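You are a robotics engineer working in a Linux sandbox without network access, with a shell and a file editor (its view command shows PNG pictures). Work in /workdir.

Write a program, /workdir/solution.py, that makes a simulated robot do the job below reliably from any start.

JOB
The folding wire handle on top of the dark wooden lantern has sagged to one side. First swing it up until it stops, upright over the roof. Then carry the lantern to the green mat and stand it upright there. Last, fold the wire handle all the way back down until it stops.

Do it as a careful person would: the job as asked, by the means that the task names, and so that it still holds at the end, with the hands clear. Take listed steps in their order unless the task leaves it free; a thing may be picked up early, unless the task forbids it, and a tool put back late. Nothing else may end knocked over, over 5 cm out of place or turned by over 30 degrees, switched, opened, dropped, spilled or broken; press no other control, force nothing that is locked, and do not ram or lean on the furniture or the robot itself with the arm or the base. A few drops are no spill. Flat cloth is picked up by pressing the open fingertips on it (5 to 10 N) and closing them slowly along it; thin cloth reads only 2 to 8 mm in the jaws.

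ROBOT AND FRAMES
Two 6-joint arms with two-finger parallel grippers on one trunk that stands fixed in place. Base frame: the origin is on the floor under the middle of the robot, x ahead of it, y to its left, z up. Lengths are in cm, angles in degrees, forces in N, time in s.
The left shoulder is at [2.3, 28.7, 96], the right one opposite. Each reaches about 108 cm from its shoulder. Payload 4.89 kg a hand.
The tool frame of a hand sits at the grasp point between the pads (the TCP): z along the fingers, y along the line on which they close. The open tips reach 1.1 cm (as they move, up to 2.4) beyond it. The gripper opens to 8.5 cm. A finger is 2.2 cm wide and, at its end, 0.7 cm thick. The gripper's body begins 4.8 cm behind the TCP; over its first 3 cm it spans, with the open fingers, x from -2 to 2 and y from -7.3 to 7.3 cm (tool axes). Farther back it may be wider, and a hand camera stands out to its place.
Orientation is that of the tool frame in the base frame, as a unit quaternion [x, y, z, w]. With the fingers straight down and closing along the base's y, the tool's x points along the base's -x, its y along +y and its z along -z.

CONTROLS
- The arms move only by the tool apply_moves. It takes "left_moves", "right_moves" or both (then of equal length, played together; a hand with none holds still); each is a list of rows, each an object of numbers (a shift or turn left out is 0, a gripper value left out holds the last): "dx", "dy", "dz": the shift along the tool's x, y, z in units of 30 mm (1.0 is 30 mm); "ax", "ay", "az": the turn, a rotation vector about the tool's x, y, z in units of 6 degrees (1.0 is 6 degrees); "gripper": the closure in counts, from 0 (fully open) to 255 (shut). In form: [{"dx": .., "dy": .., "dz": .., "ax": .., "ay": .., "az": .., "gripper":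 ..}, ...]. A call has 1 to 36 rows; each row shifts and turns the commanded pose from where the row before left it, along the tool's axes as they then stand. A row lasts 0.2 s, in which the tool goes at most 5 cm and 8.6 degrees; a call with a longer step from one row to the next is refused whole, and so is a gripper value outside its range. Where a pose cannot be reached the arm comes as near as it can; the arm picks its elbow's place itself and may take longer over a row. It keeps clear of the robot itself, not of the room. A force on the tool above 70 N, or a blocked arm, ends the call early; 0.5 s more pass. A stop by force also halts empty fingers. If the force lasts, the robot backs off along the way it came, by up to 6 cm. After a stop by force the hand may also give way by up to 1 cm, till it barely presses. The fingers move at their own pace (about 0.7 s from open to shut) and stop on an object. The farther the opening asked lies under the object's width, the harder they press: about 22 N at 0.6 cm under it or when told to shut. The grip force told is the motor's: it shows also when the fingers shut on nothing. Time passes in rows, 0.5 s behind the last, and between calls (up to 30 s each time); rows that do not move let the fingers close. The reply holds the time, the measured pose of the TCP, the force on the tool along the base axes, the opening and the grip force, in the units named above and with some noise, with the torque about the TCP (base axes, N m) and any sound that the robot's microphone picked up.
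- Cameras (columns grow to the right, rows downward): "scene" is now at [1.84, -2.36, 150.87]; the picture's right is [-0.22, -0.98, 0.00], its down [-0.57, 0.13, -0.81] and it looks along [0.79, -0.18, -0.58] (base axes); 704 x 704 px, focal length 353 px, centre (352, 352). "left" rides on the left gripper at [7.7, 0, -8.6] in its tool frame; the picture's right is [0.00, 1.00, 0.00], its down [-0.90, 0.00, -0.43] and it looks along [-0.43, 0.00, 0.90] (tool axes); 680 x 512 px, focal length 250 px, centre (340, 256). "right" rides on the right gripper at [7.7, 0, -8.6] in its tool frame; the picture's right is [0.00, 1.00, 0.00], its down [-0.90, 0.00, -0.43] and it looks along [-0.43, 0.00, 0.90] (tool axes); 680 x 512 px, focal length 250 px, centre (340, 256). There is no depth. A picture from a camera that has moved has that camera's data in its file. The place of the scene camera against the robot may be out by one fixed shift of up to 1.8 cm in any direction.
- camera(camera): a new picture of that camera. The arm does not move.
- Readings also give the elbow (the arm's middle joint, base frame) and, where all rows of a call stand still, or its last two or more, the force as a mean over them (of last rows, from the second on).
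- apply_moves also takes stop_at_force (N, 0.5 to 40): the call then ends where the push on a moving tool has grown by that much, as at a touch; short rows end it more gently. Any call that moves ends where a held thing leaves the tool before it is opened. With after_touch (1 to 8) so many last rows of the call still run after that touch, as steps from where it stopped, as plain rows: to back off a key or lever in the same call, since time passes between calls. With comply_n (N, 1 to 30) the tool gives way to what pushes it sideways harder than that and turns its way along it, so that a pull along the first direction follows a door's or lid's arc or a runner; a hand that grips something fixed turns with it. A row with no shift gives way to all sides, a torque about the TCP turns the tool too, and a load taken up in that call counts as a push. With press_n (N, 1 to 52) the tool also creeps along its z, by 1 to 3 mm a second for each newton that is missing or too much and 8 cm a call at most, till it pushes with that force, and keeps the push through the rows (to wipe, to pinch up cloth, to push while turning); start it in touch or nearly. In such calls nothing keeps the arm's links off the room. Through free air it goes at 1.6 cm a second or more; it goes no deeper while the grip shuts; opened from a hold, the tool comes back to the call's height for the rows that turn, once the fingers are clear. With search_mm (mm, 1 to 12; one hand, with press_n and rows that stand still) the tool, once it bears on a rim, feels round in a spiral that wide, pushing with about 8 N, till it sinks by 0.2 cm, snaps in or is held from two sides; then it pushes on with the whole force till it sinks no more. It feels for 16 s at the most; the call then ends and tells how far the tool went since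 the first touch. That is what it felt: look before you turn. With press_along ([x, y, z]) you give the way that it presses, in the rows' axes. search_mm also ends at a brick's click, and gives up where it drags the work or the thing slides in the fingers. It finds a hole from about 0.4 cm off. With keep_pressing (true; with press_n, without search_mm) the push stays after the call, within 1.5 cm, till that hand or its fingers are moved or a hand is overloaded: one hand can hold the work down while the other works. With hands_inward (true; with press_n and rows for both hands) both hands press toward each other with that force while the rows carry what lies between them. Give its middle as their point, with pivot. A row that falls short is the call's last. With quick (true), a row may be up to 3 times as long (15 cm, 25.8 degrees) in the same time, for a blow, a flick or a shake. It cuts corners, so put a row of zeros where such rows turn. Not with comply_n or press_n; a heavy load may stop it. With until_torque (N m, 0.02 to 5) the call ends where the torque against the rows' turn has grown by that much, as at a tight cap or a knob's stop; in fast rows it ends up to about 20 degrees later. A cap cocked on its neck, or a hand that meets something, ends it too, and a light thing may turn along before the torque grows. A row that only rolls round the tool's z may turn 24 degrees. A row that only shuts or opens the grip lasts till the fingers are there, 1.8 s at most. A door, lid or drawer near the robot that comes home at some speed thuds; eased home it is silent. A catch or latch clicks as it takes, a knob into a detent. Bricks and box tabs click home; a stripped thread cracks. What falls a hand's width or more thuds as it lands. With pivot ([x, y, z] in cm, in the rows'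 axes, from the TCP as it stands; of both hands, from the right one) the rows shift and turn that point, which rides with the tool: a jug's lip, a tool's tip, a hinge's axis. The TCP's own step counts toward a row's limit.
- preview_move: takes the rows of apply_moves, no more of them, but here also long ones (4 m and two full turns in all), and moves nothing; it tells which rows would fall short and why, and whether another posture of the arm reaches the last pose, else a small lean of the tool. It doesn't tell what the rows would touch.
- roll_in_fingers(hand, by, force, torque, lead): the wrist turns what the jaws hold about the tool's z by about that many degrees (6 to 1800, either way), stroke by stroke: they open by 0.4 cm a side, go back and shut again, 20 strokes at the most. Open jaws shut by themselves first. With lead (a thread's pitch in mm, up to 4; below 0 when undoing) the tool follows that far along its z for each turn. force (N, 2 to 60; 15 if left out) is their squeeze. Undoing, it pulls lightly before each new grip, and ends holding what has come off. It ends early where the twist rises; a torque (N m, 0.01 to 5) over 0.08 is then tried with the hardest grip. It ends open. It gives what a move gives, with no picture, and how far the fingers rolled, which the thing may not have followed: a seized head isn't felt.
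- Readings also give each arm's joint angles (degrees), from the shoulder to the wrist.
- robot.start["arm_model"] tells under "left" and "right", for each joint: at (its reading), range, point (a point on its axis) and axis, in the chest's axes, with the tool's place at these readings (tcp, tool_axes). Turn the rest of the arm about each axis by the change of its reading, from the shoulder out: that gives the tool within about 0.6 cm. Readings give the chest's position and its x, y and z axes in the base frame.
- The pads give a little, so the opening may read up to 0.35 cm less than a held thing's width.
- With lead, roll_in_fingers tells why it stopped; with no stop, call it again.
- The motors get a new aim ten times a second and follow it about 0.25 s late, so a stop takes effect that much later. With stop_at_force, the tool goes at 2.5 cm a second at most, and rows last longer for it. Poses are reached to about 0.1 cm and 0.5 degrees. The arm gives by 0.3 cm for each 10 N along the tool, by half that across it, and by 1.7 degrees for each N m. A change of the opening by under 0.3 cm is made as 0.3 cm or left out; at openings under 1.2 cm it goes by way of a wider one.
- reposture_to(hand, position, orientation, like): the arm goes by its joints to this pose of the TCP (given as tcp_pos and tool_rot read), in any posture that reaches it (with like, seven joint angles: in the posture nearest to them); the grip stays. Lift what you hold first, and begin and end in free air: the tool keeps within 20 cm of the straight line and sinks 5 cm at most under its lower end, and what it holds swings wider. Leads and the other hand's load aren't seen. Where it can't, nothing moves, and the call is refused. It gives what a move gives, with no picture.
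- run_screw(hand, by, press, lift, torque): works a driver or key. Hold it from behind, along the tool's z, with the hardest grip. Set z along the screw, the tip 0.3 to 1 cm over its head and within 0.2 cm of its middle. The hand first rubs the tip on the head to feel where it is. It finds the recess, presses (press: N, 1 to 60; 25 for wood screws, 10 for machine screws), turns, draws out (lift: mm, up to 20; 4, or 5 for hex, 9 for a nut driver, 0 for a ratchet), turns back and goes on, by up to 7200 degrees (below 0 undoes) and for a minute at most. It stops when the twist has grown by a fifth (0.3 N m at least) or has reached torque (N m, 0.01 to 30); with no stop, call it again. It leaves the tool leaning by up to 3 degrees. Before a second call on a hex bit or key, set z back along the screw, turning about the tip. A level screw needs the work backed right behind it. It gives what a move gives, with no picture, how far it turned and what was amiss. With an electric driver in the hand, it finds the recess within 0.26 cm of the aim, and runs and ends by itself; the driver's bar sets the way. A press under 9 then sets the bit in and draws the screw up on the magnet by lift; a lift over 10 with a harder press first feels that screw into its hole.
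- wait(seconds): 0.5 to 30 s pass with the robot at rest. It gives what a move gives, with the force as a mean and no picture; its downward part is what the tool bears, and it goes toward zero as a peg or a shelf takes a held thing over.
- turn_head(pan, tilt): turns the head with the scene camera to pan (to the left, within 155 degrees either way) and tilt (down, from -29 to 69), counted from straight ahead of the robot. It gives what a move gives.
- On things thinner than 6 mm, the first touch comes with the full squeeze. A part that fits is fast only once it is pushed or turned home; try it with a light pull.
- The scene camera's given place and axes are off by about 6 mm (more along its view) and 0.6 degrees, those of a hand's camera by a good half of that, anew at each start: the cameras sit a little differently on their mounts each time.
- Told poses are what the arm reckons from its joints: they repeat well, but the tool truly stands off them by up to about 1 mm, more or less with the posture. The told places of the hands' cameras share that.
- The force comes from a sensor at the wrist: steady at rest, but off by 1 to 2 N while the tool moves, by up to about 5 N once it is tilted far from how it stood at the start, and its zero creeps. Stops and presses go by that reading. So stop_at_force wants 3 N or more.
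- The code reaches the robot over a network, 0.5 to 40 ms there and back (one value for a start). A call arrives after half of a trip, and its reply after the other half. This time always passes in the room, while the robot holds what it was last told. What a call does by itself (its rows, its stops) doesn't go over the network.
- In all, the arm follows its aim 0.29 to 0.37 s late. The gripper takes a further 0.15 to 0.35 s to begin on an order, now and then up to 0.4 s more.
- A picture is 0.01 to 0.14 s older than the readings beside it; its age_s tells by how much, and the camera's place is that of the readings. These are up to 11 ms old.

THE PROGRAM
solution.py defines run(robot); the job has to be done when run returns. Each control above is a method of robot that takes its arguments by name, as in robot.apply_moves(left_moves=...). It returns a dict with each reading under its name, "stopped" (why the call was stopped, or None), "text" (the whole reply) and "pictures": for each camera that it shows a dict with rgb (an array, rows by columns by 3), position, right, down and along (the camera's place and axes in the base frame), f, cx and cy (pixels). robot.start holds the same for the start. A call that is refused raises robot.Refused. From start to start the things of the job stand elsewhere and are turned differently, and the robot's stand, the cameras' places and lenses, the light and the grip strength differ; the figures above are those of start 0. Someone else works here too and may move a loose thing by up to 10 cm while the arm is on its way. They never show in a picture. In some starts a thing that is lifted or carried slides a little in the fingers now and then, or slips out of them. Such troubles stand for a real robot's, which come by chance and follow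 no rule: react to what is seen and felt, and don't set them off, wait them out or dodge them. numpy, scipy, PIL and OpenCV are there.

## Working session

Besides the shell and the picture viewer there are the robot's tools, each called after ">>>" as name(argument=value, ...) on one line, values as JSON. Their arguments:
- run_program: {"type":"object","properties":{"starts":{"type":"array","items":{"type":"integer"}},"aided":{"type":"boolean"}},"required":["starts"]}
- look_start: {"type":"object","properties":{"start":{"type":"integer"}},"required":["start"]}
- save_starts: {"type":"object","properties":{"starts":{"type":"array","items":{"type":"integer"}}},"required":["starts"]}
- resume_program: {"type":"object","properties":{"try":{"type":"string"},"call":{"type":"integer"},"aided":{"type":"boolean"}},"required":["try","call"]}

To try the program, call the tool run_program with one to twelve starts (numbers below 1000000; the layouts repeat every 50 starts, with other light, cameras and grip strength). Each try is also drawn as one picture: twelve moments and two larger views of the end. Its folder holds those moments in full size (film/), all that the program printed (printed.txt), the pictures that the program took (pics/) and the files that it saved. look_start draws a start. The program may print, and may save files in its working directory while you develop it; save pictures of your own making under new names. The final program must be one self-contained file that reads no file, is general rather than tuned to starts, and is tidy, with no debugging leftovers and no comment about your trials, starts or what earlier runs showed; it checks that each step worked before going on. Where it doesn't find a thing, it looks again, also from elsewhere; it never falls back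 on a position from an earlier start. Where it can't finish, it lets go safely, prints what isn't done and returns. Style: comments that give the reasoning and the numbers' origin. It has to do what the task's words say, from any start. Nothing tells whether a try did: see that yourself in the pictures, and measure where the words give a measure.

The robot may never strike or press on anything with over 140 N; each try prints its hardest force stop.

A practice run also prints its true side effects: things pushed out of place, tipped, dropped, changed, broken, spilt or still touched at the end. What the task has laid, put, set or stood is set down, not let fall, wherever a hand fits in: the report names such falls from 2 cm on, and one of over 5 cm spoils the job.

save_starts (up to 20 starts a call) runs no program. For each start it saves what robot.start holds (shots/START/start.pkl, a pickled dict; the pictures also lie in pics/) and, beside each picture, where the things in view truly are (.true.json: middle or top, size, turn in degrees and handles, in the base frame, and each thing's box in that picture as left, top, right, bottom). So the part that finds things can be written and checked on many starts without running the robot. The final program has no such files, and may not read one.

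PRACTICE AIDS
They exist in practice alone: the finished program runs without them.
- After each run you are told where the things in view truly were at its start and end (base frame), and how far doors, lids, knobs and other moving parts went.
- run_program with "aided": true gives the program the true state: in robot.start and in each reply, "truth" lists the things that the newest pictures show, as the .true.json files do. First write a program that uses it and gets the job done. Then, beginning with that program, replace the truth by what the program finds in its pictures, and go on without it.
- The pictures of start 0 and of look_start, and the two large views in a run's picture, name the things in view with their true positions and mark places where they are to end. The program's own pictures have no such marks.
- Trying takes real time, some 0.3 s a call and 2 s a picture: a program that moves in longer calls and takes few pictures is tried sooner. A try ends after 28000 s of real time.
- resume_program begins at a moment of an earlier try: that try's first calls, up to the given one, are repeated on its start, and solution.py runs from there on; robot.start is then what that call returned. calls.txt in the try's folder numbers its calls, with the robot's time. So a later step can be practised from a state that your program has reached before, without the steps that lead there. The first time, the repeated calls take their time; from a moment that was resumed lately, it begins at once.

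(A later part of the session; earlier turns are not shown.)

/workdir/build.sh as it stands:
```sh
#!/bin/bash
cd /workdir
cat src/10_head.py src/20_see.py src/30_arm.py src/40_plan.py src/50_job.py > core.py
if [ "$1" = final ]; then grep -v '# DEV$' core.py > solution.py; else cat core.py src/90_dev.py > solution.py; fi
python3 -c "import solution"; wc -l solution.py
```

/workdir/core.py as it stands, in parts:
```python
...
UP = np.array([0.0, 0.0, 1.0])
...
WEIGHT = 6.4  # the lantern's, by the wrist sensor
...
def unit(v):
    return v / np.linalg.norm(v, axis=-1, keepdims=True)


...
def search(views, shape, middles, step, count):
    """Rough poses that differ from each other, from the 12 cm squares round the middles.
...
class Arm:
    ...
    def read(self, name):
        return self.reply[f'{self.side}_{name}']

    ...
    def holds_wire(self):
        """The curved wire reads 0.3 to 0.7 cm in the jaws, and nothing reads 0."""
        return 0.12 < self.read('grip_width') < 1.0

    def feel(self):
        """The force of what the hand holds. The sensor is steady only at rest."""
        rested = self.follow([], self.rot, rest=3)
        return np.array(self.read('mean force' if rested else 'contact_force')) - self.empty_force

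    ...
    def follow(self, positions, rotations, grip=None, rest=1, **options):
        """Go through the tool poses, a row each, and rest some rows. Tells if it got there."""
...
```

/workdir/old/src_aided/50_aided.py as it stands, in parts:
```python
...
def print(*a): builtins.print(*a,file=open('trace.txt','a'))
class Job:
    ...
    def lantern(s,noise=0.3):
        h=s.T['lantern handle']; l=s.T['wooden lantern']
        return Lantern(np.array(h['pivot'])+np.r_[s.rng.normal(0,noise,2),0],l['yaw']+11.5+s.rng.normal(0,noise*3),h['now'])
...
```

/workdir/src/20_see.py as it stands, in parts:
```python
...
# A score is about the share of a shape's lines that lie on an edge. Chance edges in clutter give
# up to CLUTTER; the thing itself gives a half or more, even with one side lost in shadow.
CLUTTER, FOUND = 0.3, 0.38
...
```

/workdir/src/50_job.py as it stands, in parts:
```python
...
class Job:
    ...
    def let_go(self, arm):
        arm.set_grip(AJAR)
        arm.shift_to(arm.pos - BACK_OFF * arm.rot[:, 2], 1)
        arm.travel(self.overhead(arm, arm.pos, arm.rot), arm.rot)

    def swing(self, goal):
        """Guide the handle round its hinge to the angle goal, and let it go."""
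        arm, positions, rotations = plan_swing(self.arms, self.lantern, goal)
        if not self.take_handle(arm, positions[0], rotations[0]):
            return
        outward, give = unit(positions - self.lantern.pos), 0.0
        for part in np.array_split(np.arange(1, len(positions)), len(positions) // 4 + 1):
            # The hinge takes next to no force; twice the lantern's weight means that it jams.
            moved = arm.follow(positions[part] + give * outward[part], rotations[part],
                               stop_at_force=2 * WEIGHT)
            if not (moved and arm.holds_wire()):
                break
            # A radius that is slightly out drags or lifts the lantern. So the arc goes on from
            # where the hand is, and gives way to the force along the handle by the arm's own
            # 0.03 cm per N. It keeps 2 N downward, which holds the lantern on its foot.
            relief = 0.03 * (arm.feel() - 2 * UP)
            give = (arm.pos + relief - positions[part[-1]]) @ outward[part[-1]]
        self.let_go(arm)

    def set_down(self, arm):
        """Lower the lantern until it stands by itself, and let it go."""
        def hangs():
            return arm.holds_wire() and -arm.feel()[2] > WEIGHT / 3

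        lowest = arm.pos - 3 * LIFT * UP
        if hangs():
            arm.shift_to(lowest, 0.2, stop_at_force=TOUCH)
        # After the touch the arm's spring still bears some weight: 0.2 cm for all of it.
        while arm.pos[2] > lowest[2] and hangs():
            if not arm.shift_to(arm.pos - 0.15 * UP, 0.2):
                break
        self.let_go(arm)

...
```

>>> run_program(starts=[67,104,68,114,108,116], aided=true)

```text
start 67: the program ran to its end; ended at 202 s after 110 calls; force stops 0; side effects: none; picture: runs/012_start67/film.png
truly, at the start (base frame, cm): lantern handle middle [90.3, 30.5, 93.4], turned to 88.0 degrees (shut 0.0, open 88.0); wooden lantern middle [85.0, 25.9, 85.6], turned 33.0 degrees; table mat top [80.2, -11.6, 75.6], turned 87.0 degrees
truly, at the end (base frame, cm): lantern handle middle [85.5, -6.8, 94.0], turned to 88.0 degrees (shut 0.0, open 88.0); wooden lantern middle [80.2, -11.3, 86.2], turned 32.0 degrees; table mat top [80.2, -11.6, 75.6], turned 87.0 degrees
truly, parts that move: lantern handle turns from 0 (shut) to 88 (open) degrees: 88 at the start, -3.8 to 88 on the way, 88 at the end; lantern door turns from 0 (shut) to 120 (open) degrees: 19 at the start, 19 to 19 on the way, 19 at the end; mousse jar lid turns from 0 (shut) to 215 (open) degrees: 196.1 at the start, 196.1 to 196.1 on the way, 196.1 at the end; lantern hook turns from 0 (shut) to 175 (open) degrees: 160 at the start, 160 to 160.1 on the way, 160.1 at the end; mousse jar clasp turns from 0 (shut) to 140 (open) degrees: 137.3 at the start, 137.3 to 137.3 on the way, 137.3 at the end; lighter trigger slides from 0 (shut) to 9 (open) mm: -0 at the start, -0 to -0 on the way, -0 at the end; left table drawer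 slides from 0 (shut) to 320 (open) mm: 0 at the start, 0 to 0 on the way, 0 at the end

start 104: the program ran to its end; ended at 204 s after 114 calls; force stops 0; side effects: none; picture: runs/012_start104/film.png
truly, at the start (base frame, cm): lantern handle middle [93.9, 21.5, 93.4], turned to 88.0 degrees (shut 0.0, open 88.0); wooden lantern middle [91.8, 28.2, 85.6], turned -80.0 degrees; table mat top [83.0, -20.0, 75.6], turned -90.0 degrees
truly, at the end (base frame, cm): lantern handle middle [86.2, -28.0, 94.0], turned to 88.0 degrees (shut 0.0, open 88.0); wooden lantern middle [84.3, -21.2, 86.2], turned -82.0 degrees
truly, parts that move: lantern handle turns from 0 (shut) to 88 (open) degrees: 88 at the start, -6.8 to 88 on the way, 88 at the end; lantern door turns from 0 (shut) to 120 (open) degrees: 19 at the start, 18.7 to 19 on the way, 18.9 at the end; mousse jar lid turns from 0 (shut) to 215 (open) degrees: 196.1 at the start, 196.1 to 196.1 on the way, 196.1 at the end; lantern hook turns from 0 (shut) to 175 (open) degrees: 160 at the start, 160 to 160 on the way, 160 at the end; lighter trigger slides from 0 (shut) to 9 (open) mm: -0 at the start, -0 to -0 on the way, -0 at the end; mousse jar clasp turns from 0 (shut) to 140 (open) degrees: 139.5 at the start, 139.5 to 139.5 on the way, 139.5 at the end; left table drawer slides from 0 (shut) to 320 (open) mm: 0 at the start, 0 to 0 on the way, 0 at the end

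start 68: the program ran to its end; ended at 199 s after 104 calls; force stops 0; side effects: none; picture: runs/012_start68/film.png
truly, at the start (base frame, cm): lantern handle middle [88.8, 5.3, 93.4], turned to 88.0 degrees (shut 0.0, open 88.0); wooden lantern middle [84.8, 11.1, 85.6], turned -63.0 degrees; table mat top [83.0, -15.0, 75.6], turned -90.0 degrees
truly, at the end (base frame, cm): lantern handle middle [87.6, -20.9, 94.0], turned to 88.0 degrees (shut 0.0, open 88.0); wooden lantern middle [84.4, -14.7, 86.2], turned -71.0 degrees
truly, parts that move: lantern handle turns from 0 (shut) to 88 (open) degrees: 88 at the start, -5.1 to 88 on the way, 88 at the end; lantern hook turns from 0 (shut) to 175 (open) degrees: 160 at the start, 160 to 160.1 on the way, 160.1 at the end; lantern door turns from 0 (shut) to 120 (open) degrees: 19 at the start, 19 to 20.6 on the way, 20.6 at the end; lighter trigger slides from 0 (shut) to 9 (open) mm: -0 at the start, -0 to -0 on the way, -0 at the end; left table drawer slides from 0 (shut) to 320 (open) mm: 0 at the start, 0 to 0 on the way, 0 at the end; clip jar clasp turns from 0 (shut) to 140 (open) degrees: 0 at the start, 0 to 0 on the way, 0 at the end; mousse jar lid turns from 0 (shut) to 215 (open) degrees: 196.1 at the start, 196.1 to 196.1 on the way, 196.1 at the end

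start 114: the program ran to its end; ended at 194 s after 106 calls; force stops 0; side effects: none; picture: runs/012_start114/film.png
truly, at the start (base frame, cm): lantern handle middle [88.3, 24.3, 93.4], turned to 88.0 degrees (shut 0.0, open 88.0); wooden lantern middle [81.3, 24.9, 85.6], turned -13.0 degrees; table mat top [81.1, -10.7, 75.6], turned -87.0 degrees
truly, at the end (base frame, cm): lantern handle middle [88.7, -10.8, 94.0], turned to 88.0 degrees (shut 0.0, open 88.0); wooden lantern middle [81.8, -10.5, 86.2], turned -11.0 degrees; table mat top [81.1, -10.7, 75.6], turned -87.0 degrees
truly, parts that move: lantern handle turns from 0 (shut) to 88 (open) degrees: 88 at the start, -6.7 to 88 on the way, 88 at the end; lantern door turns from 0 (shut) to 120 (open) degrees: 19 at the start, 18.9 to 19.1 on the way, 18.9 at the end; lantern hook turns from 0 (shut) to 175 (open) degrees: 160 at the start, 160 to 160.1 on the way, 160.1 at the end; mousse jar lid turns from 0 (shut) to 215 (open) degrees: 196.1 at the start, 196.1 to 196.1 on the way, 196.1 at the end; lighter trigger slides from 0 (shut) to 9 (open) mm: -0 at the start, -0 to -0 on the way, -0 at the end; left table drawer slides from 0 (shut) to 320 (open) mm: 0 at the start, 0 to 0 on the way, 0 at the end; mousse jar clasp turns from 0 (shut) to 140 (open) degrees: 139.5 at the start, 139.5 to 139.5 on the way, 139.5 at the end

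start 108: the program ran to its end; ended at 189 s after 108 calls; force stops 0; side effects: none; picture: runs/012_start108/film.png
truly, at the start (base frame, cm): lantern handle middle [85.5, 33.9, 93.4], turned to 88.0 degrees (shut 0.0, open 88.0); wooden lantern middle [80.9, 28.6, 85.6], turned 41.0 degrees; table mat top [83.0, -15.0, 75.6], turned -90.0 degrees
truly, at the end (base frame, cm): lantern handle middle [87.9, -8.9, 94.0], turned to 88.0 degrees (shut 0.0, open 88.0); wooden lantern middle [83.4, -14.3, 86.2], turned 43.0 degrees; table mat top [83.0, -15.0, 75.6], turned -90.0 degrees
truly, parts that move: lantern handle turns from 0 (shut) to 88 (open) degrees: 88 at the start, -2.5 to 88 on the way, 88 at the end; lantern door turns from 0 (shut) to 120 (open) degrees: 19 at the start, 19 to 19.2 on the way, 19.2 at the end; lantern hook turns from 0 (shut) to 175 (open) degrees: 160 at the start, 160 to 160.1 on the way, 160.1 at the end; mousse jar lid turns from 0 (shut) to 215 (open) degrees: 196.1 at the start, 196.1 to 196.1 on the way, 196.1 at the end; lighter trigger slides from 0 (shut) to 9 (open) mm: -0 at the start, -0 to -0 on the way, -0 at the end; left table drawer slides from 0 (shut) to 320 (open) mm: 0 at the start, 0 to 0 on the way, 0 at the end

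start 116: the program ran to its end; ended at 184 s after 100 calls; force stops 0; side effects: none; picture: runs/012_start116/film.png
truly, at the start (base frame, cm): lantern handle middle [71.5, 4.9, 93.4], turned to 88.0 degrees (shut 0.0, open 88.0); wooden lantern middle [78.5, 4.5, 85.6], turned 169.0 degrees; table mat top [81.4, -24.5, 75.6], turned -90.0 degrees
truly, at the end (base frame, cm): lantern handle middle [73.7, -24.0, 94.0], turned to 88.0 degrees (shut 0.0, open 88.0); wooden lantern middle [80.7, -24.5, 86.2], turned 168.0 degrees; table mat top [81.4, -24.5, 75.6], turned -90.0 degrees
truly, parts that move: lantern handle turns from 0 (shut) to 88 (open) degrees: 88 at the start, -1.8 to 88 on the way, 88 at the end; lantern door turns from 0 (shut) to 120 (open) degrees: 19 at the start, 18.9 to 19 on the way, 18.9 at the end; mousse jar lid turns from 0 (shut) to 215 (open) degrees: 196.1 at the start, 196.1 to 196.1 on the way, 196.1 at the end; left table drawer slides from 0 (shut) to 320 (open) mm: 0 at the start, 0 to 0 on the way, 0 at the end; lighter trigger slides from 0 (shut) to 9 (open) mm: -0 at the start, -0 to -0 on the way, -0 at the end
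```

```bash
cd /workdir && python3 summ.py 012; for s in 67 104; do echo == $s; sed 's/mat \[.*//' runs/012_start$s/trace.txt | cut -c1-130 | sed -n '7,15p'; done
```

```text
012_start67 hSC#S wire 0.59 body 0.51 track 0.73 mat 0.68 Fmax 6 -1.2 -2.1 88.0 
012_start68 hSC#S wire 0.61 body 0.56 track 0.63 mat 0.84 Fmax 7 0.8 -4.6 88.0 
012_start104 hSC#S wire 0.56 body 0.59 track 0.56 mat 0.55 Fmax 15 -1.5 -6.8 88.0 
012_start108 hSC#S wire 0.56 body 0.54 track 0.64 mat 0.82 Fmax 7 -1.9 -1.5 88.0 
012_start114 hSC#S wire 0.60 body 0.59 track 0.61 mat 0.89 Fmax 7 -0.3 -5.8 88.0 
012_start116 hSC#S wire 0.71 body 0.63 track 0.58 mat 0.81 Fmax 7 -1.2 3.2 88.0 
== 67
29 take_handle (True, 0.64) | [85.1, 25.5, 93.2] yaw 44 a 87.9 tilt 0 
33 feel (array([ 1.51, -0.16, -0.08]), 0.64) | [85.1, 25.4, 93.1] yaw 44 a 73.3 tilt 0 
36 feel (array([1.62, 1.94, 0.73]), 0.59) | [85.1, 25.4, 93.1] yaw 43 a 58.4 tilt 0 
39 feel (array([ 0.28, -0.23, -0.41]), 0.55) | [85.1, 25.5, 93.1] yaw 44 a 43.2 tilt 0 
42 feel (array([-0.65,  0.66, -0.77]), 0.55) | [85.2, 25.5, 93.1] yaw 43 a 32.1 tilt 0 
45 feel (array([-0.84,  1.15, -0.05]), 0.53) | [85.2, 25.5, 93.2] yaw 43 a 21.1 tilt 0 
48 feel (array([-1.49,  1.78,  0.43]), 0.53) | [85.2, 25.5, 93.2] yaw 43 a 10.2 tilt 0 
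52 feel (array([-1.12,  1.01,  0.54]), 0.48) | [85.2, 25.5, 93.2] yaw 43 a -1.1 tilt 0 
57 let_go  | [85.2, 25.5, 93.1] yaw 43 a -1.2 tilt 0 
== 104
30 take_handle (True, 0.64) | [91.5, 27.9, 93.1] yaw -70 a 87.8 tilt 0 
33 feel (array([-0.02, -1.68, -0.5 ]), 0.64) | [91.6, 27.9, 93.2] yaw -70 a 72.4 tilt 0 
37 feel (array([-0.43,  1.37, -1.63]), 0.59) | [91.8, 27.9, 93.1] yaw -70 a 57.5 tilt 0 
40 feel (array([ 0.41, -0.47,  0.19]), 0.59) | [91.8, 27.9, 93.1] yaw -70 a 42.3 tilt 0 
43 feel (array([ 1.67,  1.  , -0.88]), 0.55) | [91.7, 27.9, 93.2] yaw -70 a 31.1 tilt 0 
46 feel (array([ 1.76,  0.26, -0.65]), 0.53) | [91.7, 27.9, 93.2] yaw -70 a 20.1 tilt 0 
49 feel (array([ 1.41,  1.13, -1.96]), 0.53) | [91.7, 27.9, 93.2] yaw -70 a 9.1 tilt 0 
52 feel (array([ 1.23,  0.72, -0.79]), 0.48) | [91.7, 27.9, 93.2] yaw -69 a -1.5 tilt 0 
58 let_go  | [91.7, 27.9, 93.1] yaw -69 a -1.5 tilt 0 
```

```bash
cd /workdir && sed 's/mat \[.*//' runs/012_start104/trace.txt | cut -c1-170 | tail -24
```

```text
121 bear (True, 0.48) | [83.1, -19.6, 95.9] yaw -73 a -3.4 tilt 2 
121 fit_mat ('[ 82.46 -19.9   75.75] yaw 90.3 a 0.0', 0.92) | [83.1, -19.6, 95.9] yaw -73 a -3.4 tilt 2 
123 feel (array([ 0.64,  0.61, -6.59]), 0.48) | [83.1, -19.6, 95.9] yaw -73 a -3.4 tilt 2 
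   STOP stopped in row 13 (left hand): the force on the tool changed by as much as was asked; the commanded  | [83.3, -20.0, 93.9] yaw -72 a -6.6 tilt 1 
127 feel (array([ 0.21, -0.1 , -6.09]), 0.48) | [83.2, -20.0, 93.9] yaw -72 a -6.6 tilt 1 
130 feel (array([ 0.68,  0.41, -1.64]), 0.48) | [83.3, -20.0, 93.9] yaw -72 a -6.8 tilt 1 
136 let_go  | [83.7, -19.9, 93.7] yaw -72 a -6.8 tilt 0 
147 fit_lantern ('[ 83.61 -19.95  93.7 ] yaw -71.7 a -7.0', array([0.75, 0.66, 0.75], dtype=float32)) | [83.7, -19.9, 93.7] yaw -72 a -6.8 tilt 0 
147 fit_mat ('[ 82.79 -20.08  75.75] yaw 90.3 a 0.0', 0.92) | [83.7, -19.9, 93.7] yaw -72 a -6.8 tilt 0 
147 plan_swing ('right', -35.0, 20.0, 5.0, 180.0, 0.307675301552889) | [83.7, -19.9, 93.7] yaw -72 a -6.8 tilt 0 
154 track_lantern ('[ 83.61 -19.95  93.75] yaw -71.7 a -7.0', 0.74, True) | [83.7, -19.9, 93.7] yaw -72 a -6.8 tilt 0 
160 feel (array([ 0.43, -0.95, -0.29]), 2.97) | [83.7, -19.9, 93.7] yaw -72 a -6.8 tilt 0 
163 take_handle (True, 0.44) | [83.7, -20.0, 93.8] yaw -72 a -6.4 tilt 0 
166 feel (array([0.08, 1.11, 0.2 ]), 0.44) | [84.5, -22.4, 93.7] yaw -72 a -3.9 tilt 0 
170 feel (array([2.3 , 0.82, 9.59]), 0.44) | [84.5, -22.4, 93.7] yaw -72 a 10.9 tilt 0 
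174 feel (array([ 2.99, -4.4 , 13.53]), 0.53) | [84.4, -22.3, 93.7] yaw -72 a 29.3 tilt 0 
177 feel (array([ 0.72, -2.04,  4.81]), 0.55) | [84.1, -21.6, 93.8] yaw -72 a 50.5 tilt 0 
180 feel (array([ 0.63, -1.16,  1.94]), 0.55) | [84.0, -21.5, 93.7] yaw -71 a 61.4 tilt 0 
183 feel (array([ 0.07, -0.23,  1.51]), 0.55) | [83.9, -21.3, 93.7] yaw -71 a 74.0 tilt 0 
187 feel (array([-0.97,  0.33,  0.29]), 0.59) | [83.9, -21.3, 93.7] yaw -71 a 86.9 tilt 0 
194 let_go  | [83.9, -21.3, 93.7] yaw -71 a 88.0 tilt 0 
198 fit_lantern ('[ 83.81 -21.25  93.6 ] yaw -70.5 a 88.0', array([0.67, 0.66, 0.75], dtype=float32)) | [83.9, -21.3, 93.7] yaw -71 a 88.0 tilt 0 
198 fit_mat ('[ 82.77 -20.05  75.75] yaw 90.3 a 0.0', 0.91) | [83.9, -21.3, 93.7] yaw -71 a 88.0 tilt 0 
END 203.9
```

```bash
cd /workdir && python3 - <<'E'
p='src/50_job.py'; s=open(p).read()
a=s.index("        outward, give = unit("); b=s.index("    def set_down")
s=s[:a]+'''        outward = unit(positions - self.lantern.pos)
        for here in range(0, len(positions) - 1, 3):
            # A radius that is slightly out drags or lifts the lantern. So every 12 degrees the
            # arc goes on from where the hand is, and gives way to the force along the handle by
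            # the arm's own 0.03 cm per N. It keeps half the lantern's weight as a push
            # downward, which holds the foot in its place.
            relief = 0.03 * (arm.feel() - WEIGHT / 2 * UP)
            give = (arm.pos + relief - positions[here]) @ outward[here]
            part = slice(here, here + 4)
            # The hinge takes next to no force; twice the lantern's weight means that it jams.
            moved = arm.follow(positions[part] + give * outward[part], rotations[part],
                               stop_at_force=2 * WEIGHT)
            if not (moved and arm.holds_wire()):
                break
        self.let_go(arm)

'''+s[b:]
open(p,'w').write(s)
E
./build.sh
cat > drag.py <<'E'
import sys,glob,re,numpy as np
for d in sorted(glob.glob('runs/'+sys.argv[1]+'*')):
    out=[];cur=None
    for l in open(d+'/trace.txt'):
        m=re.search(r'\| \[(.*?)\]',l)
        if not m: continue
        p=np.array([float(x) for x in m.group(1).split(',')])
        if 'plan_swing' in l: cur=[p,0,0]
        elif cur:
            cur[1]=max(cur[1],np.linalg.norm(p-cur[0]))
            if ' feel' in l: cur[2]=max(cur[2],np.linalg.norm([float(x) for x in re.search(r'array\(\[(.*?)\]',l).group(1).split(',')]))
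            if 'let_go' in l: out.append('%.1fcm/%.0fN'%(cur[1],cur[2])); cur=None
    print(d[5:],*out)
E
python3 drag.py 011; python3 drag.py 012
```

```text
877 solution.py
011_start103 0.4cm/3N 0.1cm/4N
011_start104 1.1cm/6N 0.1cm/2N
011_start106 0.4cm/3N 0.1cm/2N
011_start62 0.3cm/3N 0.2cm/2N
011_start67 0.9cm/6N 0.0cm/3N 0.3cm/4N
011_start68 0.8cm/4N 0.0cm/1N 0.4cm/6N
012_start104 0.4cm/3N 2.6cm/15N
012_start108 0.4cm/3N 0.7cm/5N
012_start114 0.4cm/2N 0.4cm/5N
012_start116 0.2cm/2N 0.0cm/2N
012_start67 0.2cm/3N 0.2cm/3N
012_start68 0.9cm/4N 0.2cm/4N
```

>>> run_program(starts=[104,68,103,110,112,100,101,119], aided=true)

```text
start 104: the program ran to its end; ended at 211 s after 120 calls; force stops 0; side effects: none; picture: runs/013_start104/film.png
truly, at the start (base frame, cm): lantern handle middle [93.9, 21.5, 93.4], turned to 88.0 degrees (shut 0.0, open 88.0); wooden lantern middle [91.8, 28.2, 85.6], turned -80.0 degrees; table mat top [83.0, -20.0, 75.6], turned -90.0 degrees
truly, at the end (base frame, cm): lantern handle middle [85.9, -26.6, 94.0], turned to 88.0 degrees (shut 0.0, open 88.0); wooden lantern middle [83.9, -19.9, 86.2], turned -82.0 degrees; table mat top [83.0, -20.0, 75.6], turned -90.0 degrees
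truly, parts that move: lantern handle turns from 0 (shut) to 88 (open) degrees: 88 at the start, -7.2 to 88 on the way, 88 at the end; lantern door turns from 0 (shut) to 120 (open) degrees: 19 at the start, 18.6 to 19 on the way, 19 at the end; mousse jar lid turns from 0 (shut) to 215 (open) degrees: 196.1 at the start, 196.1 to 196.1 on the way, 196.1 at the end; lantern hook turns from 0 (shut) to 175 (open) degrees: 160 at the start, 160 to 160.1 on the way, 160.1 at the end; lighter trigger slides from 0 (shut) to 9 (open) mm: -0 at the start, -0 to -0 on the way, -0 at the end; mousse jar clasp turns from 0 (shut) to 140 (open) degrees: 139.5 at the start, 139.5 to 139.5 on the way, 139.5 at the end; left table drawer slides from 0 (shut) to 320 (open) mm: 0 at the start, 0 to 0 on the way, 0 at the end

start 68: the program ran to its end; ended at 270 s after 143 calls; force stops 0; side effects: none; picture: runs/013_start68/film.png
truly, at the start (base frame, cm): lantern handle middle [88.8, 5.3, 93.4], turned to 88.0 degrees (shut 0.0, open 88.0); wooden lantern middle [84.8, 11.1, 85.6], turned -63.0 degrees; table mat top [83.0, -15.0, 75.6], turned -90.0 degrees
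truly, at the end (base frame, cm): lantern handle middle [87.0, -20.9, 94.0], turned to 88.0 degrees (shut 0.0, open 88.0); wooden lantern middle [84.0, -14.5, 86.2], turned -73.0 degrees; table mat top [83.0, -15.1, 75.6], turned -90.0 degrees
truly, parts that move: lantern handle turns from 0 (shut) to 88 (open) degrees: 88 at the start, -1.7 to 88 on the way, 88 at the end; lantern hook turns from 0 (shut) to 175 (open) degrees: 160 at the start, 160 to 160.2 on the way, 160.2 at the end; lantern door turns from 0 (shut) to 120 (open) degrees: 19 at the start, 19 to 20.8 on the way, 20.8 at the end; lighter trigger slides from 0 (shut) to 9 (open) mm: -0 at the start, -0 to -0 on the way, -0 at the end; left table drawer slides from 0 (shut) to 320 (open) mm: 0 at the start, 0 to 0 on the way, 0 at the end; clip jar clasp turns from 0 (shut) to 140 (open) degrees: 0 at the start, 0 to 0 on the way, 0 at the end; mousse jar lid turns from 0 (shut) to 215 (open) degrees: 196.1 at the start, 196.1 to 196.1 on the way, 196.1 at the end

start 103: the program ran to its end; ended at 220 s after 126 calls; force stops 0; side effects: none; picture: runs/013_start103/film.png
truly, at the start (base frame, cm): lantern handle middle [83.0, 26.6, 93.4], turned to 88.0 degrees (shut 0.0, open 88.0); wooden lantern middle [76.1, 28.0, 85.6], turned -19.0 degrees; table mat top [74.2, -34.8, 75.6], turned 93.0 degrees; lantern hook middle [65.9, 26.7, 85.4], turned to 160.0 degrees (shut 0.0, open 175.0); lantern door middle [70.3, 30.1, 84.2], turned to 19.0 degrees (shut 0.0, open 120.0)
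truly, at the end (base frame, cm): lantern handle middle [81.7, -35.1, 94.0], turned to 88.0 degrees (shut 0.0, open 88.0); wooden lantern middle [74.8, -33.7, 86.2], turned -20.0 degrees; table mat top [74.2, -34.8, 75.6], turned 93.0 degrees; lantern hook middle [64.5, -34.7, 86.0], turned to 160.1 degrees (shut 0.0, open 175.0); lantern door middle [69.0, -31.4, 84.8], turned to 19.2 degrees (shut 0.0, open 120.0)
truly, parts that move: lantern handle turns from 0 (shut) to 88 (open) degrees: 88 at the start, -7.2 to 88 on the way, 88 at the end; lantern hook turns from 0 (shut) to 175 (open) degrees: 160 at the start, 160 to 160.1 on the way, 160.1 at the end; lantern door turns from 0 (shut) to 120 (open) degrees: 19 at the start, 19 to 19.2 on the way, 19.2 at the end; mousse jar lid turns from 0 (shut) to 215 (open) degrees: 196.1 at the start, 196.1 to 196.1 on the way, 196.1 at the end; lighter trigger slides from 0 (shut) to 9 (open) mm: -0 at the start, -0 to -0 on the way, -0 at the end; right table drawer slides from 0 (shut) to 320 (open) mm: 0 at the start, 0 to 0 on the way, 0 at the end

start 110: the program ran to its end; ended at 201 s after 110 calls; force stops 0; side effects: none; picture: runs/013_start110/film.png
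truly, at the start (base frame, cm): lantern handle middle [78.9, 21.9, 93.4], turned to 88.0 degrees (shut 0.0, open 88.0); wooden lantern middle [72.0, 23.2, 85.6], turned -19.0 degrees; table mat top [75.9, -10.0, 75.6], turned -87.0 degrees; lantern hook middle [61.8, 21.9, 85.4], turned to 160.0 degrees (shut 0.0, open 175.0); lantern door middle [66.2, 25.3, 84.2], turned to 19.0 degrees (shut 0.0, open 120.0)
truly, at the end (base frame, cm): lantern handle middle [83.3, -11.0, 94.0], turned to 88.0 degrees (shut 0.0, open 88.0); wooden lantern middle [76.3, -10.1, 86.2], turned -15.0 degrees; table mat top [75.9, -10.0, 75.6], turned -87.0 degrees
truly, parts that move: lantern handle turns from 0 (shut) to 88 (open) degrees: 88 at the start, -6.9 to 88 on the way, 88 at the end; lantern hook turns from 0 (shut) to 175 (open) degrees: 160 at the start, 160 to 160 on the way, 160 at the end; lantern door turns from 0 (shut) to 120 (open) degrees: 19 at the start, 19 to 19 on the way, 19 at the end; mousse jar lid turns from 0 (shut) to 215 (open) degrees: 196.1 at the start, 196.1 to 196.1 on the way, 196.1 at the end; lighter trigger slides from 0 (shut) to 9 (open) mm: -0 at the start, -0 to -0 on the way, -0 at the end; left table drawer slides from 0 (shut) to 320 (open) mm: 0 at the start, 0 to 0 on the way, 0 at the end

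start 112: the program ran to its end; ended at 316 s after 179 calls; force stops 0; side effects: none; picture: runs/013_start112/film.png
truly, at the start (base frame, cm): lantern handle middle [91.9, 17.7, 93.4], turned to 88.0 degrees (shut 0.0, open 88.0); wooden lantern middle [97.5, 21.8, 85.6], turned -152.0 degrees; table mat top [84.3, -36.1, 75.6], turned -81.0 degrees
truly, at the end (base frame, cm): lantern handle middle [79.2, -40.9, 94.0], turned to 88.0 degrees (shut 0.0, open 88.0); wooden lantern middle [84.5, -36.4, 86.2], turned -148.0 degrees; table mat top [84.3, -36.1, 75.6], turned -81.0 degrees
truly, parts that move: lantern handle turns from 0 (shut) to 88 (open) degrees: 88 at the start, -3.2 to 88 on the way, 88 at the end; lantern door turns from 0 (shut) to 120 (open) degrees: 19 at the start, 19 to 19.8 on the way, 19.7 at the end; mousse jar lid turns from 0 (shut) to 215 (open) degrees: 196.1 at the start, 196.1 to 196.1 on the way, 196.1 at the end; lighter trigger slides from 0 (shut) to 9 (open) mm: -0 at the start, -0 to -0 on the way, -0 at the end; mousse jar clasp turns from 0 (shut) to 140 (open) degrees: 139.5 at the start, 139.5 to 139.5 on the way, 139.5 at the end; lantern hook turns from 0 (shut) to 175 (open) degrees: 160 at the start, 160 to 160.1 on the way, 160.1 at the end; left table drawer slides from 0 (shut) to 320 (open) mm: 0 at the start, 0 to 0 on the way, 0 at the end; right table drawer slides from 0 (shut) to 320 (open) mm: 0 at the start, 0 to 0 on the way, 0 at the end

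start 100: the program ran to its end; ended at 191 s after 106 calls; force stops 0; side effects: none; picture: runs/013_start100/film.png
truly, at the start (base frame, cm): lantern handle middle [82.0, -5.2, 93.4], turned to 88.0 degrees (shut 0.0, open 88.0); wooden lantern middle [81.7, 1.7, 85.6], turned -96.0 degrees; table mat top [83.0, -25.0, 75.6], turned -90.0 degrees
truly, at the end (base frame, cm): lantern handle middle [83.9, -32.2, 94.0], turned to 88.0 degrees (shut 0.0, open 88.0); wooden lantern middle [83.5, -25.2, 86.2], turned -94.0 degrees; table mat top [83.0, -25.0, 75.6], turned -90.0 degrees
truly, parts that move: lantern handle turns from 0 (shut) to 88 (open) degrees: 88 at the start, 0.7 to 88 on the way, 88 at the end; lantern hook turns from 0 (shut) to 175 (open) degrees: 160 at the start, 160 to 160 on the way, 160 at the end; lantern door turns from 0 (shut) to 120 (open) degrees: 19 at the start, 19 to 19.1 on the way, 19.1 at the end; left table drawer slides from 0 (shut) to 320 (open) mm: 0 at the start, 0 to 0 on the way, 0 at the end; lighter trigger slides from 0 (shut) to 9 (open) mm: -0 at the start, -0 to -0 on the way, -0 at the end; mousse jar lid turns from 0 (shut) to 215 (open) degrees: 196.1 at the start, 196.1 to 196.1 on the way, 196.1 at the end; right table drawer slides from 0 (shut) to 320 (open) mm: 0 at the start, 0 to 0 on the way, 0 at the end

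start 101: the program ran to its end; ended at 201 s after 116 calls; force stops 0; side effects: none; picture: runs/013_start101/film.png
truly, at the start (base frame, cm): lantern handle middle [79.8, 34.5, 93.4], turned to 88.0 degrees (shut 0.0, open 88.0); wooden lantern middle [81.1, 27.7, 85.6], turned 93.0 degrees; table mat top [80.6, -17.4, 75.6], turned 92.0 degrees
truly, at the end (base frame, cm): lantern handle middle [79.1, -10.3, 94.0], turned to 88.0 degrees (shut 0.0, open 88.0); wooden lantern middle [80.4, -17.2, 86.2], turned 92.0 degrees
truly, parts that move: lantern handle turns from 0 (shut) to 88 (open) degrees: 88 at the start, -0.8 to 88 on the way, 88 at the end; lantern door turns from 0 (shut) to 120 (open) degrees: 19 at the start, 18.9 to 19.1 on the way, 18.9 at the end; lantern hook turns from 0 (shut) to 175 (open) degrees: 160 at the start, 160 to 160.1 on the way, 160.1 at the end; mousse jar lid turns from 0 (shut) to 215 (open) degrees: 196.1 at the start, 196.1 to 196.1 on the way, 196.1 at the end; lighter trigger slides from 0 (shut) to 9 (open) mm: -0 at the start, -0 to -0 on the way, -0 at the end; left table drawer slides from 0 (shut) to 320 (open) mm: 0 at the start, 0 to 0 on the way, 0 at the end

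start 119: the program ran to its end; ended at 195 s after 110 calls; force stops 0; side effects: none; picture: runs/013_start119/film.png
truly, at the start (base frame, cm): lantern handle middle [77.5, 8.9, 93.4], turned to 88.0 degrees (shut 0.0, open 88.0); wooden lantern middle [77.7, 15.9, 85.6], turned -100.0 degrees; table mat top [83.0, -20.0, 75.6], turned -90.0 degrees; lantern hook middle [74.8, 25.9, 85.4], turned to 160.0 degrees (shut 0.0, open 175.0)
truly, at the end (base frame, cm): lantern handle middle [83.7, -26.8, 94.0], turned to 88.0 degrees (shut 0.0, open 88.0); wooden lantern middle [83.8, -19.8, 86.2], turned -99.0 degrees; table mat top [83.0, -20.0, 75.6], turned -90.0 degrees
truly, parts that move: lantern handle turns from 0 (shut) to 88 (open) degrees: 88 at the start, -1.7 to 88 on the way, 88 at the end; lantern hook turns from 0 (shut) to 175 (open) degrees: 160 at the start, 160 to 160 on the way, 160 at the end; lantern door turns from 0 (shut) to 120 (open) degrees: 19 at the start, 19 to 19.2 on the way, 19.2 at the end; left table drawer slides from 0 (shut) to 320 (open) mm: 0 at the start, 0 to 0 on the way, 0 at the end; mousse jar lid turns from 0 (shut) to 215 (open) degrees: 196.1 at the start, 196.1 to 196.1 on the way, 196.1 at the end; lighter trigger slides from 0 (shut) to 9 (open) mm: -0 at the start, -0 to -0 on the way, -0 at the end; right table drawer slides from 0 (shut) to 320 (open) mm: 0 at the start, 0 to 0 on the way, 0 at the end
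```

```bash
cd /workdir && python3 summ.py 013; python3 drag.py 013; for s in 68 112; do echo == $s; grep -v ' feel' runs/013_start$s/trace.txt | grep -B2 -A2 'bear (False' | sed 's/mat \[.*//' | cut -c1-170; done
```

```text
013_start68 hSC#!bSC#S wire 0.61 body 0.52 track 0.60 mat 0.73 Fmax 6 0.4 15.6 0.3 -1.5 88.0 
013_start100 hSC#S wire 0.62 body 0.57 track 0.58 mat 0.81 Fmax 6 0.7 5.1 88.0 
013_start101 hSC#S wire 0.55 body 0.52 track 0.60 mat 0.69 Fmax 7 -0.7 6.8 88.0 
013_start103 hSC#S wire 0.55 body 0.58 track 0.42 mat 0.50 Fmax 6 -1.1 -6.1 88.0 
013_start104 hSC#S wire 0.55 body 0.58 track 0.54 mat 0.55 Fmax 7 -0.8 -6.4 88.0 
013_start110 hSC#S wire 0.60 body 0.57 track 0.66 mat 0.71 Fmax 7 -0.8 -5.8 88.0 
013_start112 hSC#!bC#SC#S wire 0.71 body 0.63 track 0.62 mat 0.73 Fmax 7 -0.6 -3.1 5.2 -1.2 4.2 88.0 
013_start119 hSC#S wire 0.65 body 0.58 track 0.59 mat 0.74 Fmax 6 -1.1 2.8 88.0 
013_start100 0.3cm/5N 0.1cm/5N
013_start101 0.2cm/5N 0.3cm/4N
013_start103 0.1cm/4N 0.1cm/5N
013_start104 0.4cm/3N 0.3cm/5N
013_start110 0.2cm/3N 0.5cm/4N
013_start112 0.2cm/3N 0.1cm/1N 0.1cm/5N
013_start119 0.2cm/3N 0.4cm/3N
013_start68 0.5cm/5N 0.0cm/3N 0.5cm/5N
== 68
101 track_lantern ('[83.3  9.8 95.9] yaw -56.7 a 0.0', 0.67, True) | [83.3, 9.7, 95.9] yaw -58 a -0.9 tilt 2 
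   STOP stopped in row 6 (left hand): the force on the tool changed by as much as was asked; the commanded p | [84.7, 7.7, 93.1] yaw -58 a 15.6 tilt 0 
103 bear (False, 0.56) | [84.7, 7.7, 93.1] yaw -58 a 15.6 tilt 0 
110 let_go  | [84.7, 7.7, 93.1] yaw -58 a 15.6 tilt 0 
115 fit_lantern ('[84.79  7.84 93.4 ] yaw -57.9 a 14.0', array([0.76, 0.52, 0.56], dtype=float32)) | [84.7, 7.7, 93.1] yaw -58 a 15.6 tilt 0 
== 112
79 track_lantern ('[97.3  22.1  93.15] yaw -139.5 a 0.0', 0.79, True) | [97.3, 22.1, 93.1] yaw -140 a -0.6 tilt 0 
   STOP stopped in row 7 (left hand): the held thing left the tool; the commanded pose is now the measured o | [98.2, 22.0, 93.1] yaw -139 a -3.1 tilt 0 
81 bear (False, 0.0) | [98.2, 22.0, 93.1] yaw -139 a -3.1 tilt 0 
87 let_go  | [98.2, 22.0, 93.1] yaw -139 a -3.1 tilt 0 
92 fit_lantern ('[98.17 21.95 93.4 ] yaw -138.9 a -3.0', array([0.78, 0.72, 0.65], dtype=float32)) | [98.2, 22.0, 93.1] yaw -139 a -3.1 tilt 0 
```

```bash
cd /workdir && grep track_lantern runs/013_start103/trace.txt | sed 's/mat \[.*//' | cut -c1-150; ls runs/013_start103/pics | grep png | tr '\n' ' '; grep -h -A1 'INJECT lantern' runs/010_start*/trace.txt >/dev/null; grep -h -B1 'take_handle (False' runs/010_start*/trace.txt | grep track | sed 's/mat \[.*//'
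```

```text
24 track_lantern ('[76.1  27.4  93.25] yaw -7.5 a 88.0', 0.7, True) | [76.0, 27.6, 93.1] yaw -8 a 88.0 tilt 0 
82 track_lantern ('[76.2  27.55 93.3 ] yaw -7.2 a -1.0', 0.59, True) | [76.1, 27.6, 93.1] yaw -8 a -1.1 tilt 0 
90 track_lantern ('[76.4 27.6 93.2] yaw -8.7 a -1.0', 0.61, True) | [76.3, 27.6, 93.2] yaw -9 a -2.0 tilt 0 
92 track_lantern ('[76.52 27.66 95.68] yaw -9.3 a -1.0', 0.49, True) | [76.4, 27.7, 95.6] yaw -10 a -2.2 tilt 2 
95 track_lantern ('[74.47 25.86 95.58] yaw -9.3 a -1.0', 0.57, True) | [74.3, 25.9, 95.5] yaw -10 a -2.8 tilt 1 
97 track_lantern ('[74.3  22.2  95.51] yaw -9.0 a -1.0', 0.58, True) | [74.2, 22.2, 95.5] yaw -10 a -2.8 tilt 1 
100 track_lantern ('[74.39 18.38 95.63] yaw -9.0 a -1.0', 0.54, True) | [74.3, 18.4, 95.6] yaw -10 a -2.8 tilt 2 
103 track_lantern ('[74.39 14.56 95.63] yaw -9.0 a -1.0', 0.57, True) | [74.2, 14.6, 95.6] yaw -10 a -2.8 tilt 2 
106 track_lantern ('[74.33 10.82 95.67] yaw -9.0 a -1.0', 0.53, True) | [74.2, 10.9, 95.6] yaw -10 a -3.0 tilt 1 
109 track_lantern ('[74.3   7.2  95.46] yaw -9.0 a -1.0', 0.53, True) | [74.2, 7.2, 95.5] yaw -10 a -3.0 tilt 1 
112 track_lantern ('[74.38  3.28 95.62] yaw -9.0 a -1.0', 0.54, True) | [74.3, 3.3, 95.7] yaw -10 a -3.1 tilt 1 
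114 track_lantern ('[74.4  -0.51 95.56] yaw -9.0 a -1.0', 0.51, True) | [74.3, -0.5, 95.6] yaw -10 a -3.1 tilt 2 
117 track_lantern ('[74.31 -4.21 95.51] yaw -9.0 a -1.0', 0.48, True) | [74.2, -4.2, 95.6] yaw -10 a -3.1 tilt 2 
120 track_lantern ('[74.38 -7.97 95.62] yaw -9.0 a -1.0', 0.48, True) | [74.3, -8.0, 95.7] yaw -10 a -3.3 tilt 1 
123 track_lantern ('[ 74.26 -11.66  95.42] yaw -9.0 a -1.0', 0.47, True) | [74.2, -11.7, 95.7] yaw -10 a -3.3 tilt 1 
126 track_lantern ('[ 74.44 -15.62  95.75] yaw -9.0 a -1.0', 0.42, True) | [74.4, -15.6, 95.8] yaw -10 a -3.3 tilt 1 
128 track_lantern ('[ 74.46 -19.28  95.71] yaw -9.0 a -1.0', 0.45, True) | [74.3, -19.3, 95.7] yaw -10 a -3.3 tilt 1 
131 track_lantern ('[ 74.39 -23.05  95.64] yaw -9.0 a -1.0', 0.47, True) | [74.3, -23.0, 95.6] yaw -10 a -3.4 tilt 1 
134 track_lantern ('[ 74.33 -26.77  95.55] yaw -8.7 a -1.0', 0.5, True) | [74.2, -26.8, 95.5] yaw -10 a -3.4 tilt 2 
137 track_lantern ('[ 74.32 -30.61  95.49] yaw -9.0 a -1.0', 0.48, True) | [74.2, -30.6, 95.5] yaw -10 a -3.4 tilt 2 
140 track_lantern ('[ 74.42 -34.33  95.69] yaw -9.0 a -1.0', 0.46, True) | [74.3, -34.3, 95.7] yaw -10 a -3.5 tilt 1 
168 track_lantern ('[ 74.72 -34.23  93.85] yaw -9.0 a -7.0', 0.68, True) | [74.8, -34.1, 93.7] yaw -10 a -6.1 tilt 0 
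000_left.png 000_right.png 000_scene.png 005_scene.png 007_left.png 010_left.png 014_left.png 045_left.png 047_left.png 053_right.png 058_right.png 061_right.png 063_right.png 066_right.png 068_right.png 071_right.png 073_right.png 076_right.png 078_right.png 080_right.png 083_right.png 085_right.png 087_right.png 090_right.png 092_right.png 094_right.png 097_right.png 099_right.png 101_right.png 102_left.png 114_right.png 117_right.png 120_right.png 150_right.png 153_right.png 28 track_lantern ('[77.55 11.4  93.15] yaw -37.8 a 88.0', 0.57, True) | [77.6, 11.5, 93.1] yaw -38 a 88.0 tilt 0 
111 track_lantern ('[78.4  12.7  90.95] yaw -36.0 a -1.0', 0.33, False) | [77.6, 11.2, 93.1] yaw -36 a -1.0 tilt 0 
199 track_lantern ('[ 78.2 -20.6  93.8] yaw -36.0 a -5.0', 0.82, True) | [78.3, -20.5, 93.7] yaw -36 a -4.4 tilt 0 
24 track_lantern ('[75.2 11.8 95.1] yaw 106.2 a 87.0', 0.23, False) | [82.0, 1.6, 93.1] yaw 110 a 88.0 tilt 0 
101 track_lantern ('[88.3   6.95 94.3 ] yaw 115.8 a 1.0', 0.35, False) | [82.5, 1.8, 93.1] yaw 113 a 0.3 tilt 0 
186 track_lantern ('[ 76.4  -20.91  90.45] yaw 119.1 a -3.0', 0.15, False) | [79.9, -24.7, 93.7] yaw 112 a -3.5 tilt 0 
22 track_lantern ('[84.05 22.8  92.5 ] yaw -161.4 a 87.0', 0.24, False) | [77.3, 21.8, 93.1] yaw -160 a 88.0 tilt 0 
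88 track_lantern ('[87.3  29.95 94.95] yaw -158.1 a 1.0', 0.34, False) | [77.3, 21.7, 93.1] yaw -160 a 0.7 tilt 0 
188 track_lantern ('[ 85.02 -23.61  93.6 ] yaw -155.4 a 2.0', 0.21, False) | [78.0, -25.3, 93.7] yaw -158 a 2.9 tilt 0 
```

View /workdir/runs/013_start103/pics/090_right.png

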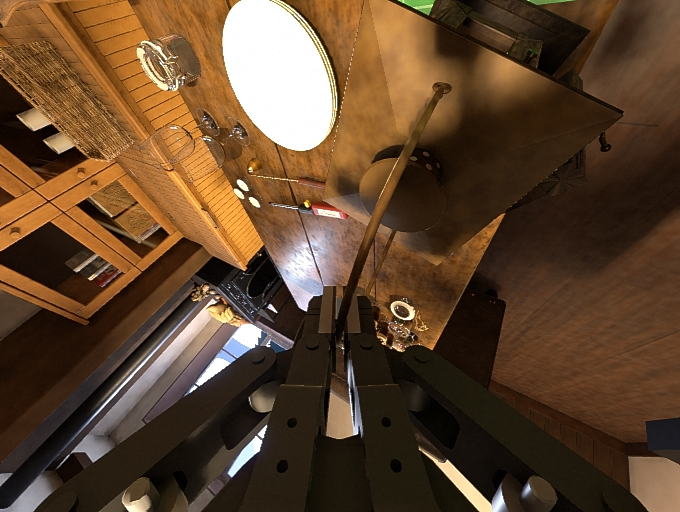

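```bash
cd /workdir && sed -i 's/^# up to CLUTTER; the thing itself gives a half or more, even with one side lost in shadow./# about CLUTTER; the thing itself gives about a half, even with one side lost in shadow./' src/20_see.py && ./build.sh final && awk 'length>100' solution.py; grep -c -i 'DEV\|truth\|\.info\|open(\|INJECT' solution.py; grep -n 'print(' solution.py; md5sum solution.py; cp solution.py old/final_v1.py
```

```text
828 solution.py
0
824:        print(f'Stopped: {trouble}. Not done: {"; ".join(name for _, name in steps)}.')
828:        print(f'The hands could not be drawn back: {trouble}.')
11fa36c10a97e0362bca128fc3cce93d  solution.py
```

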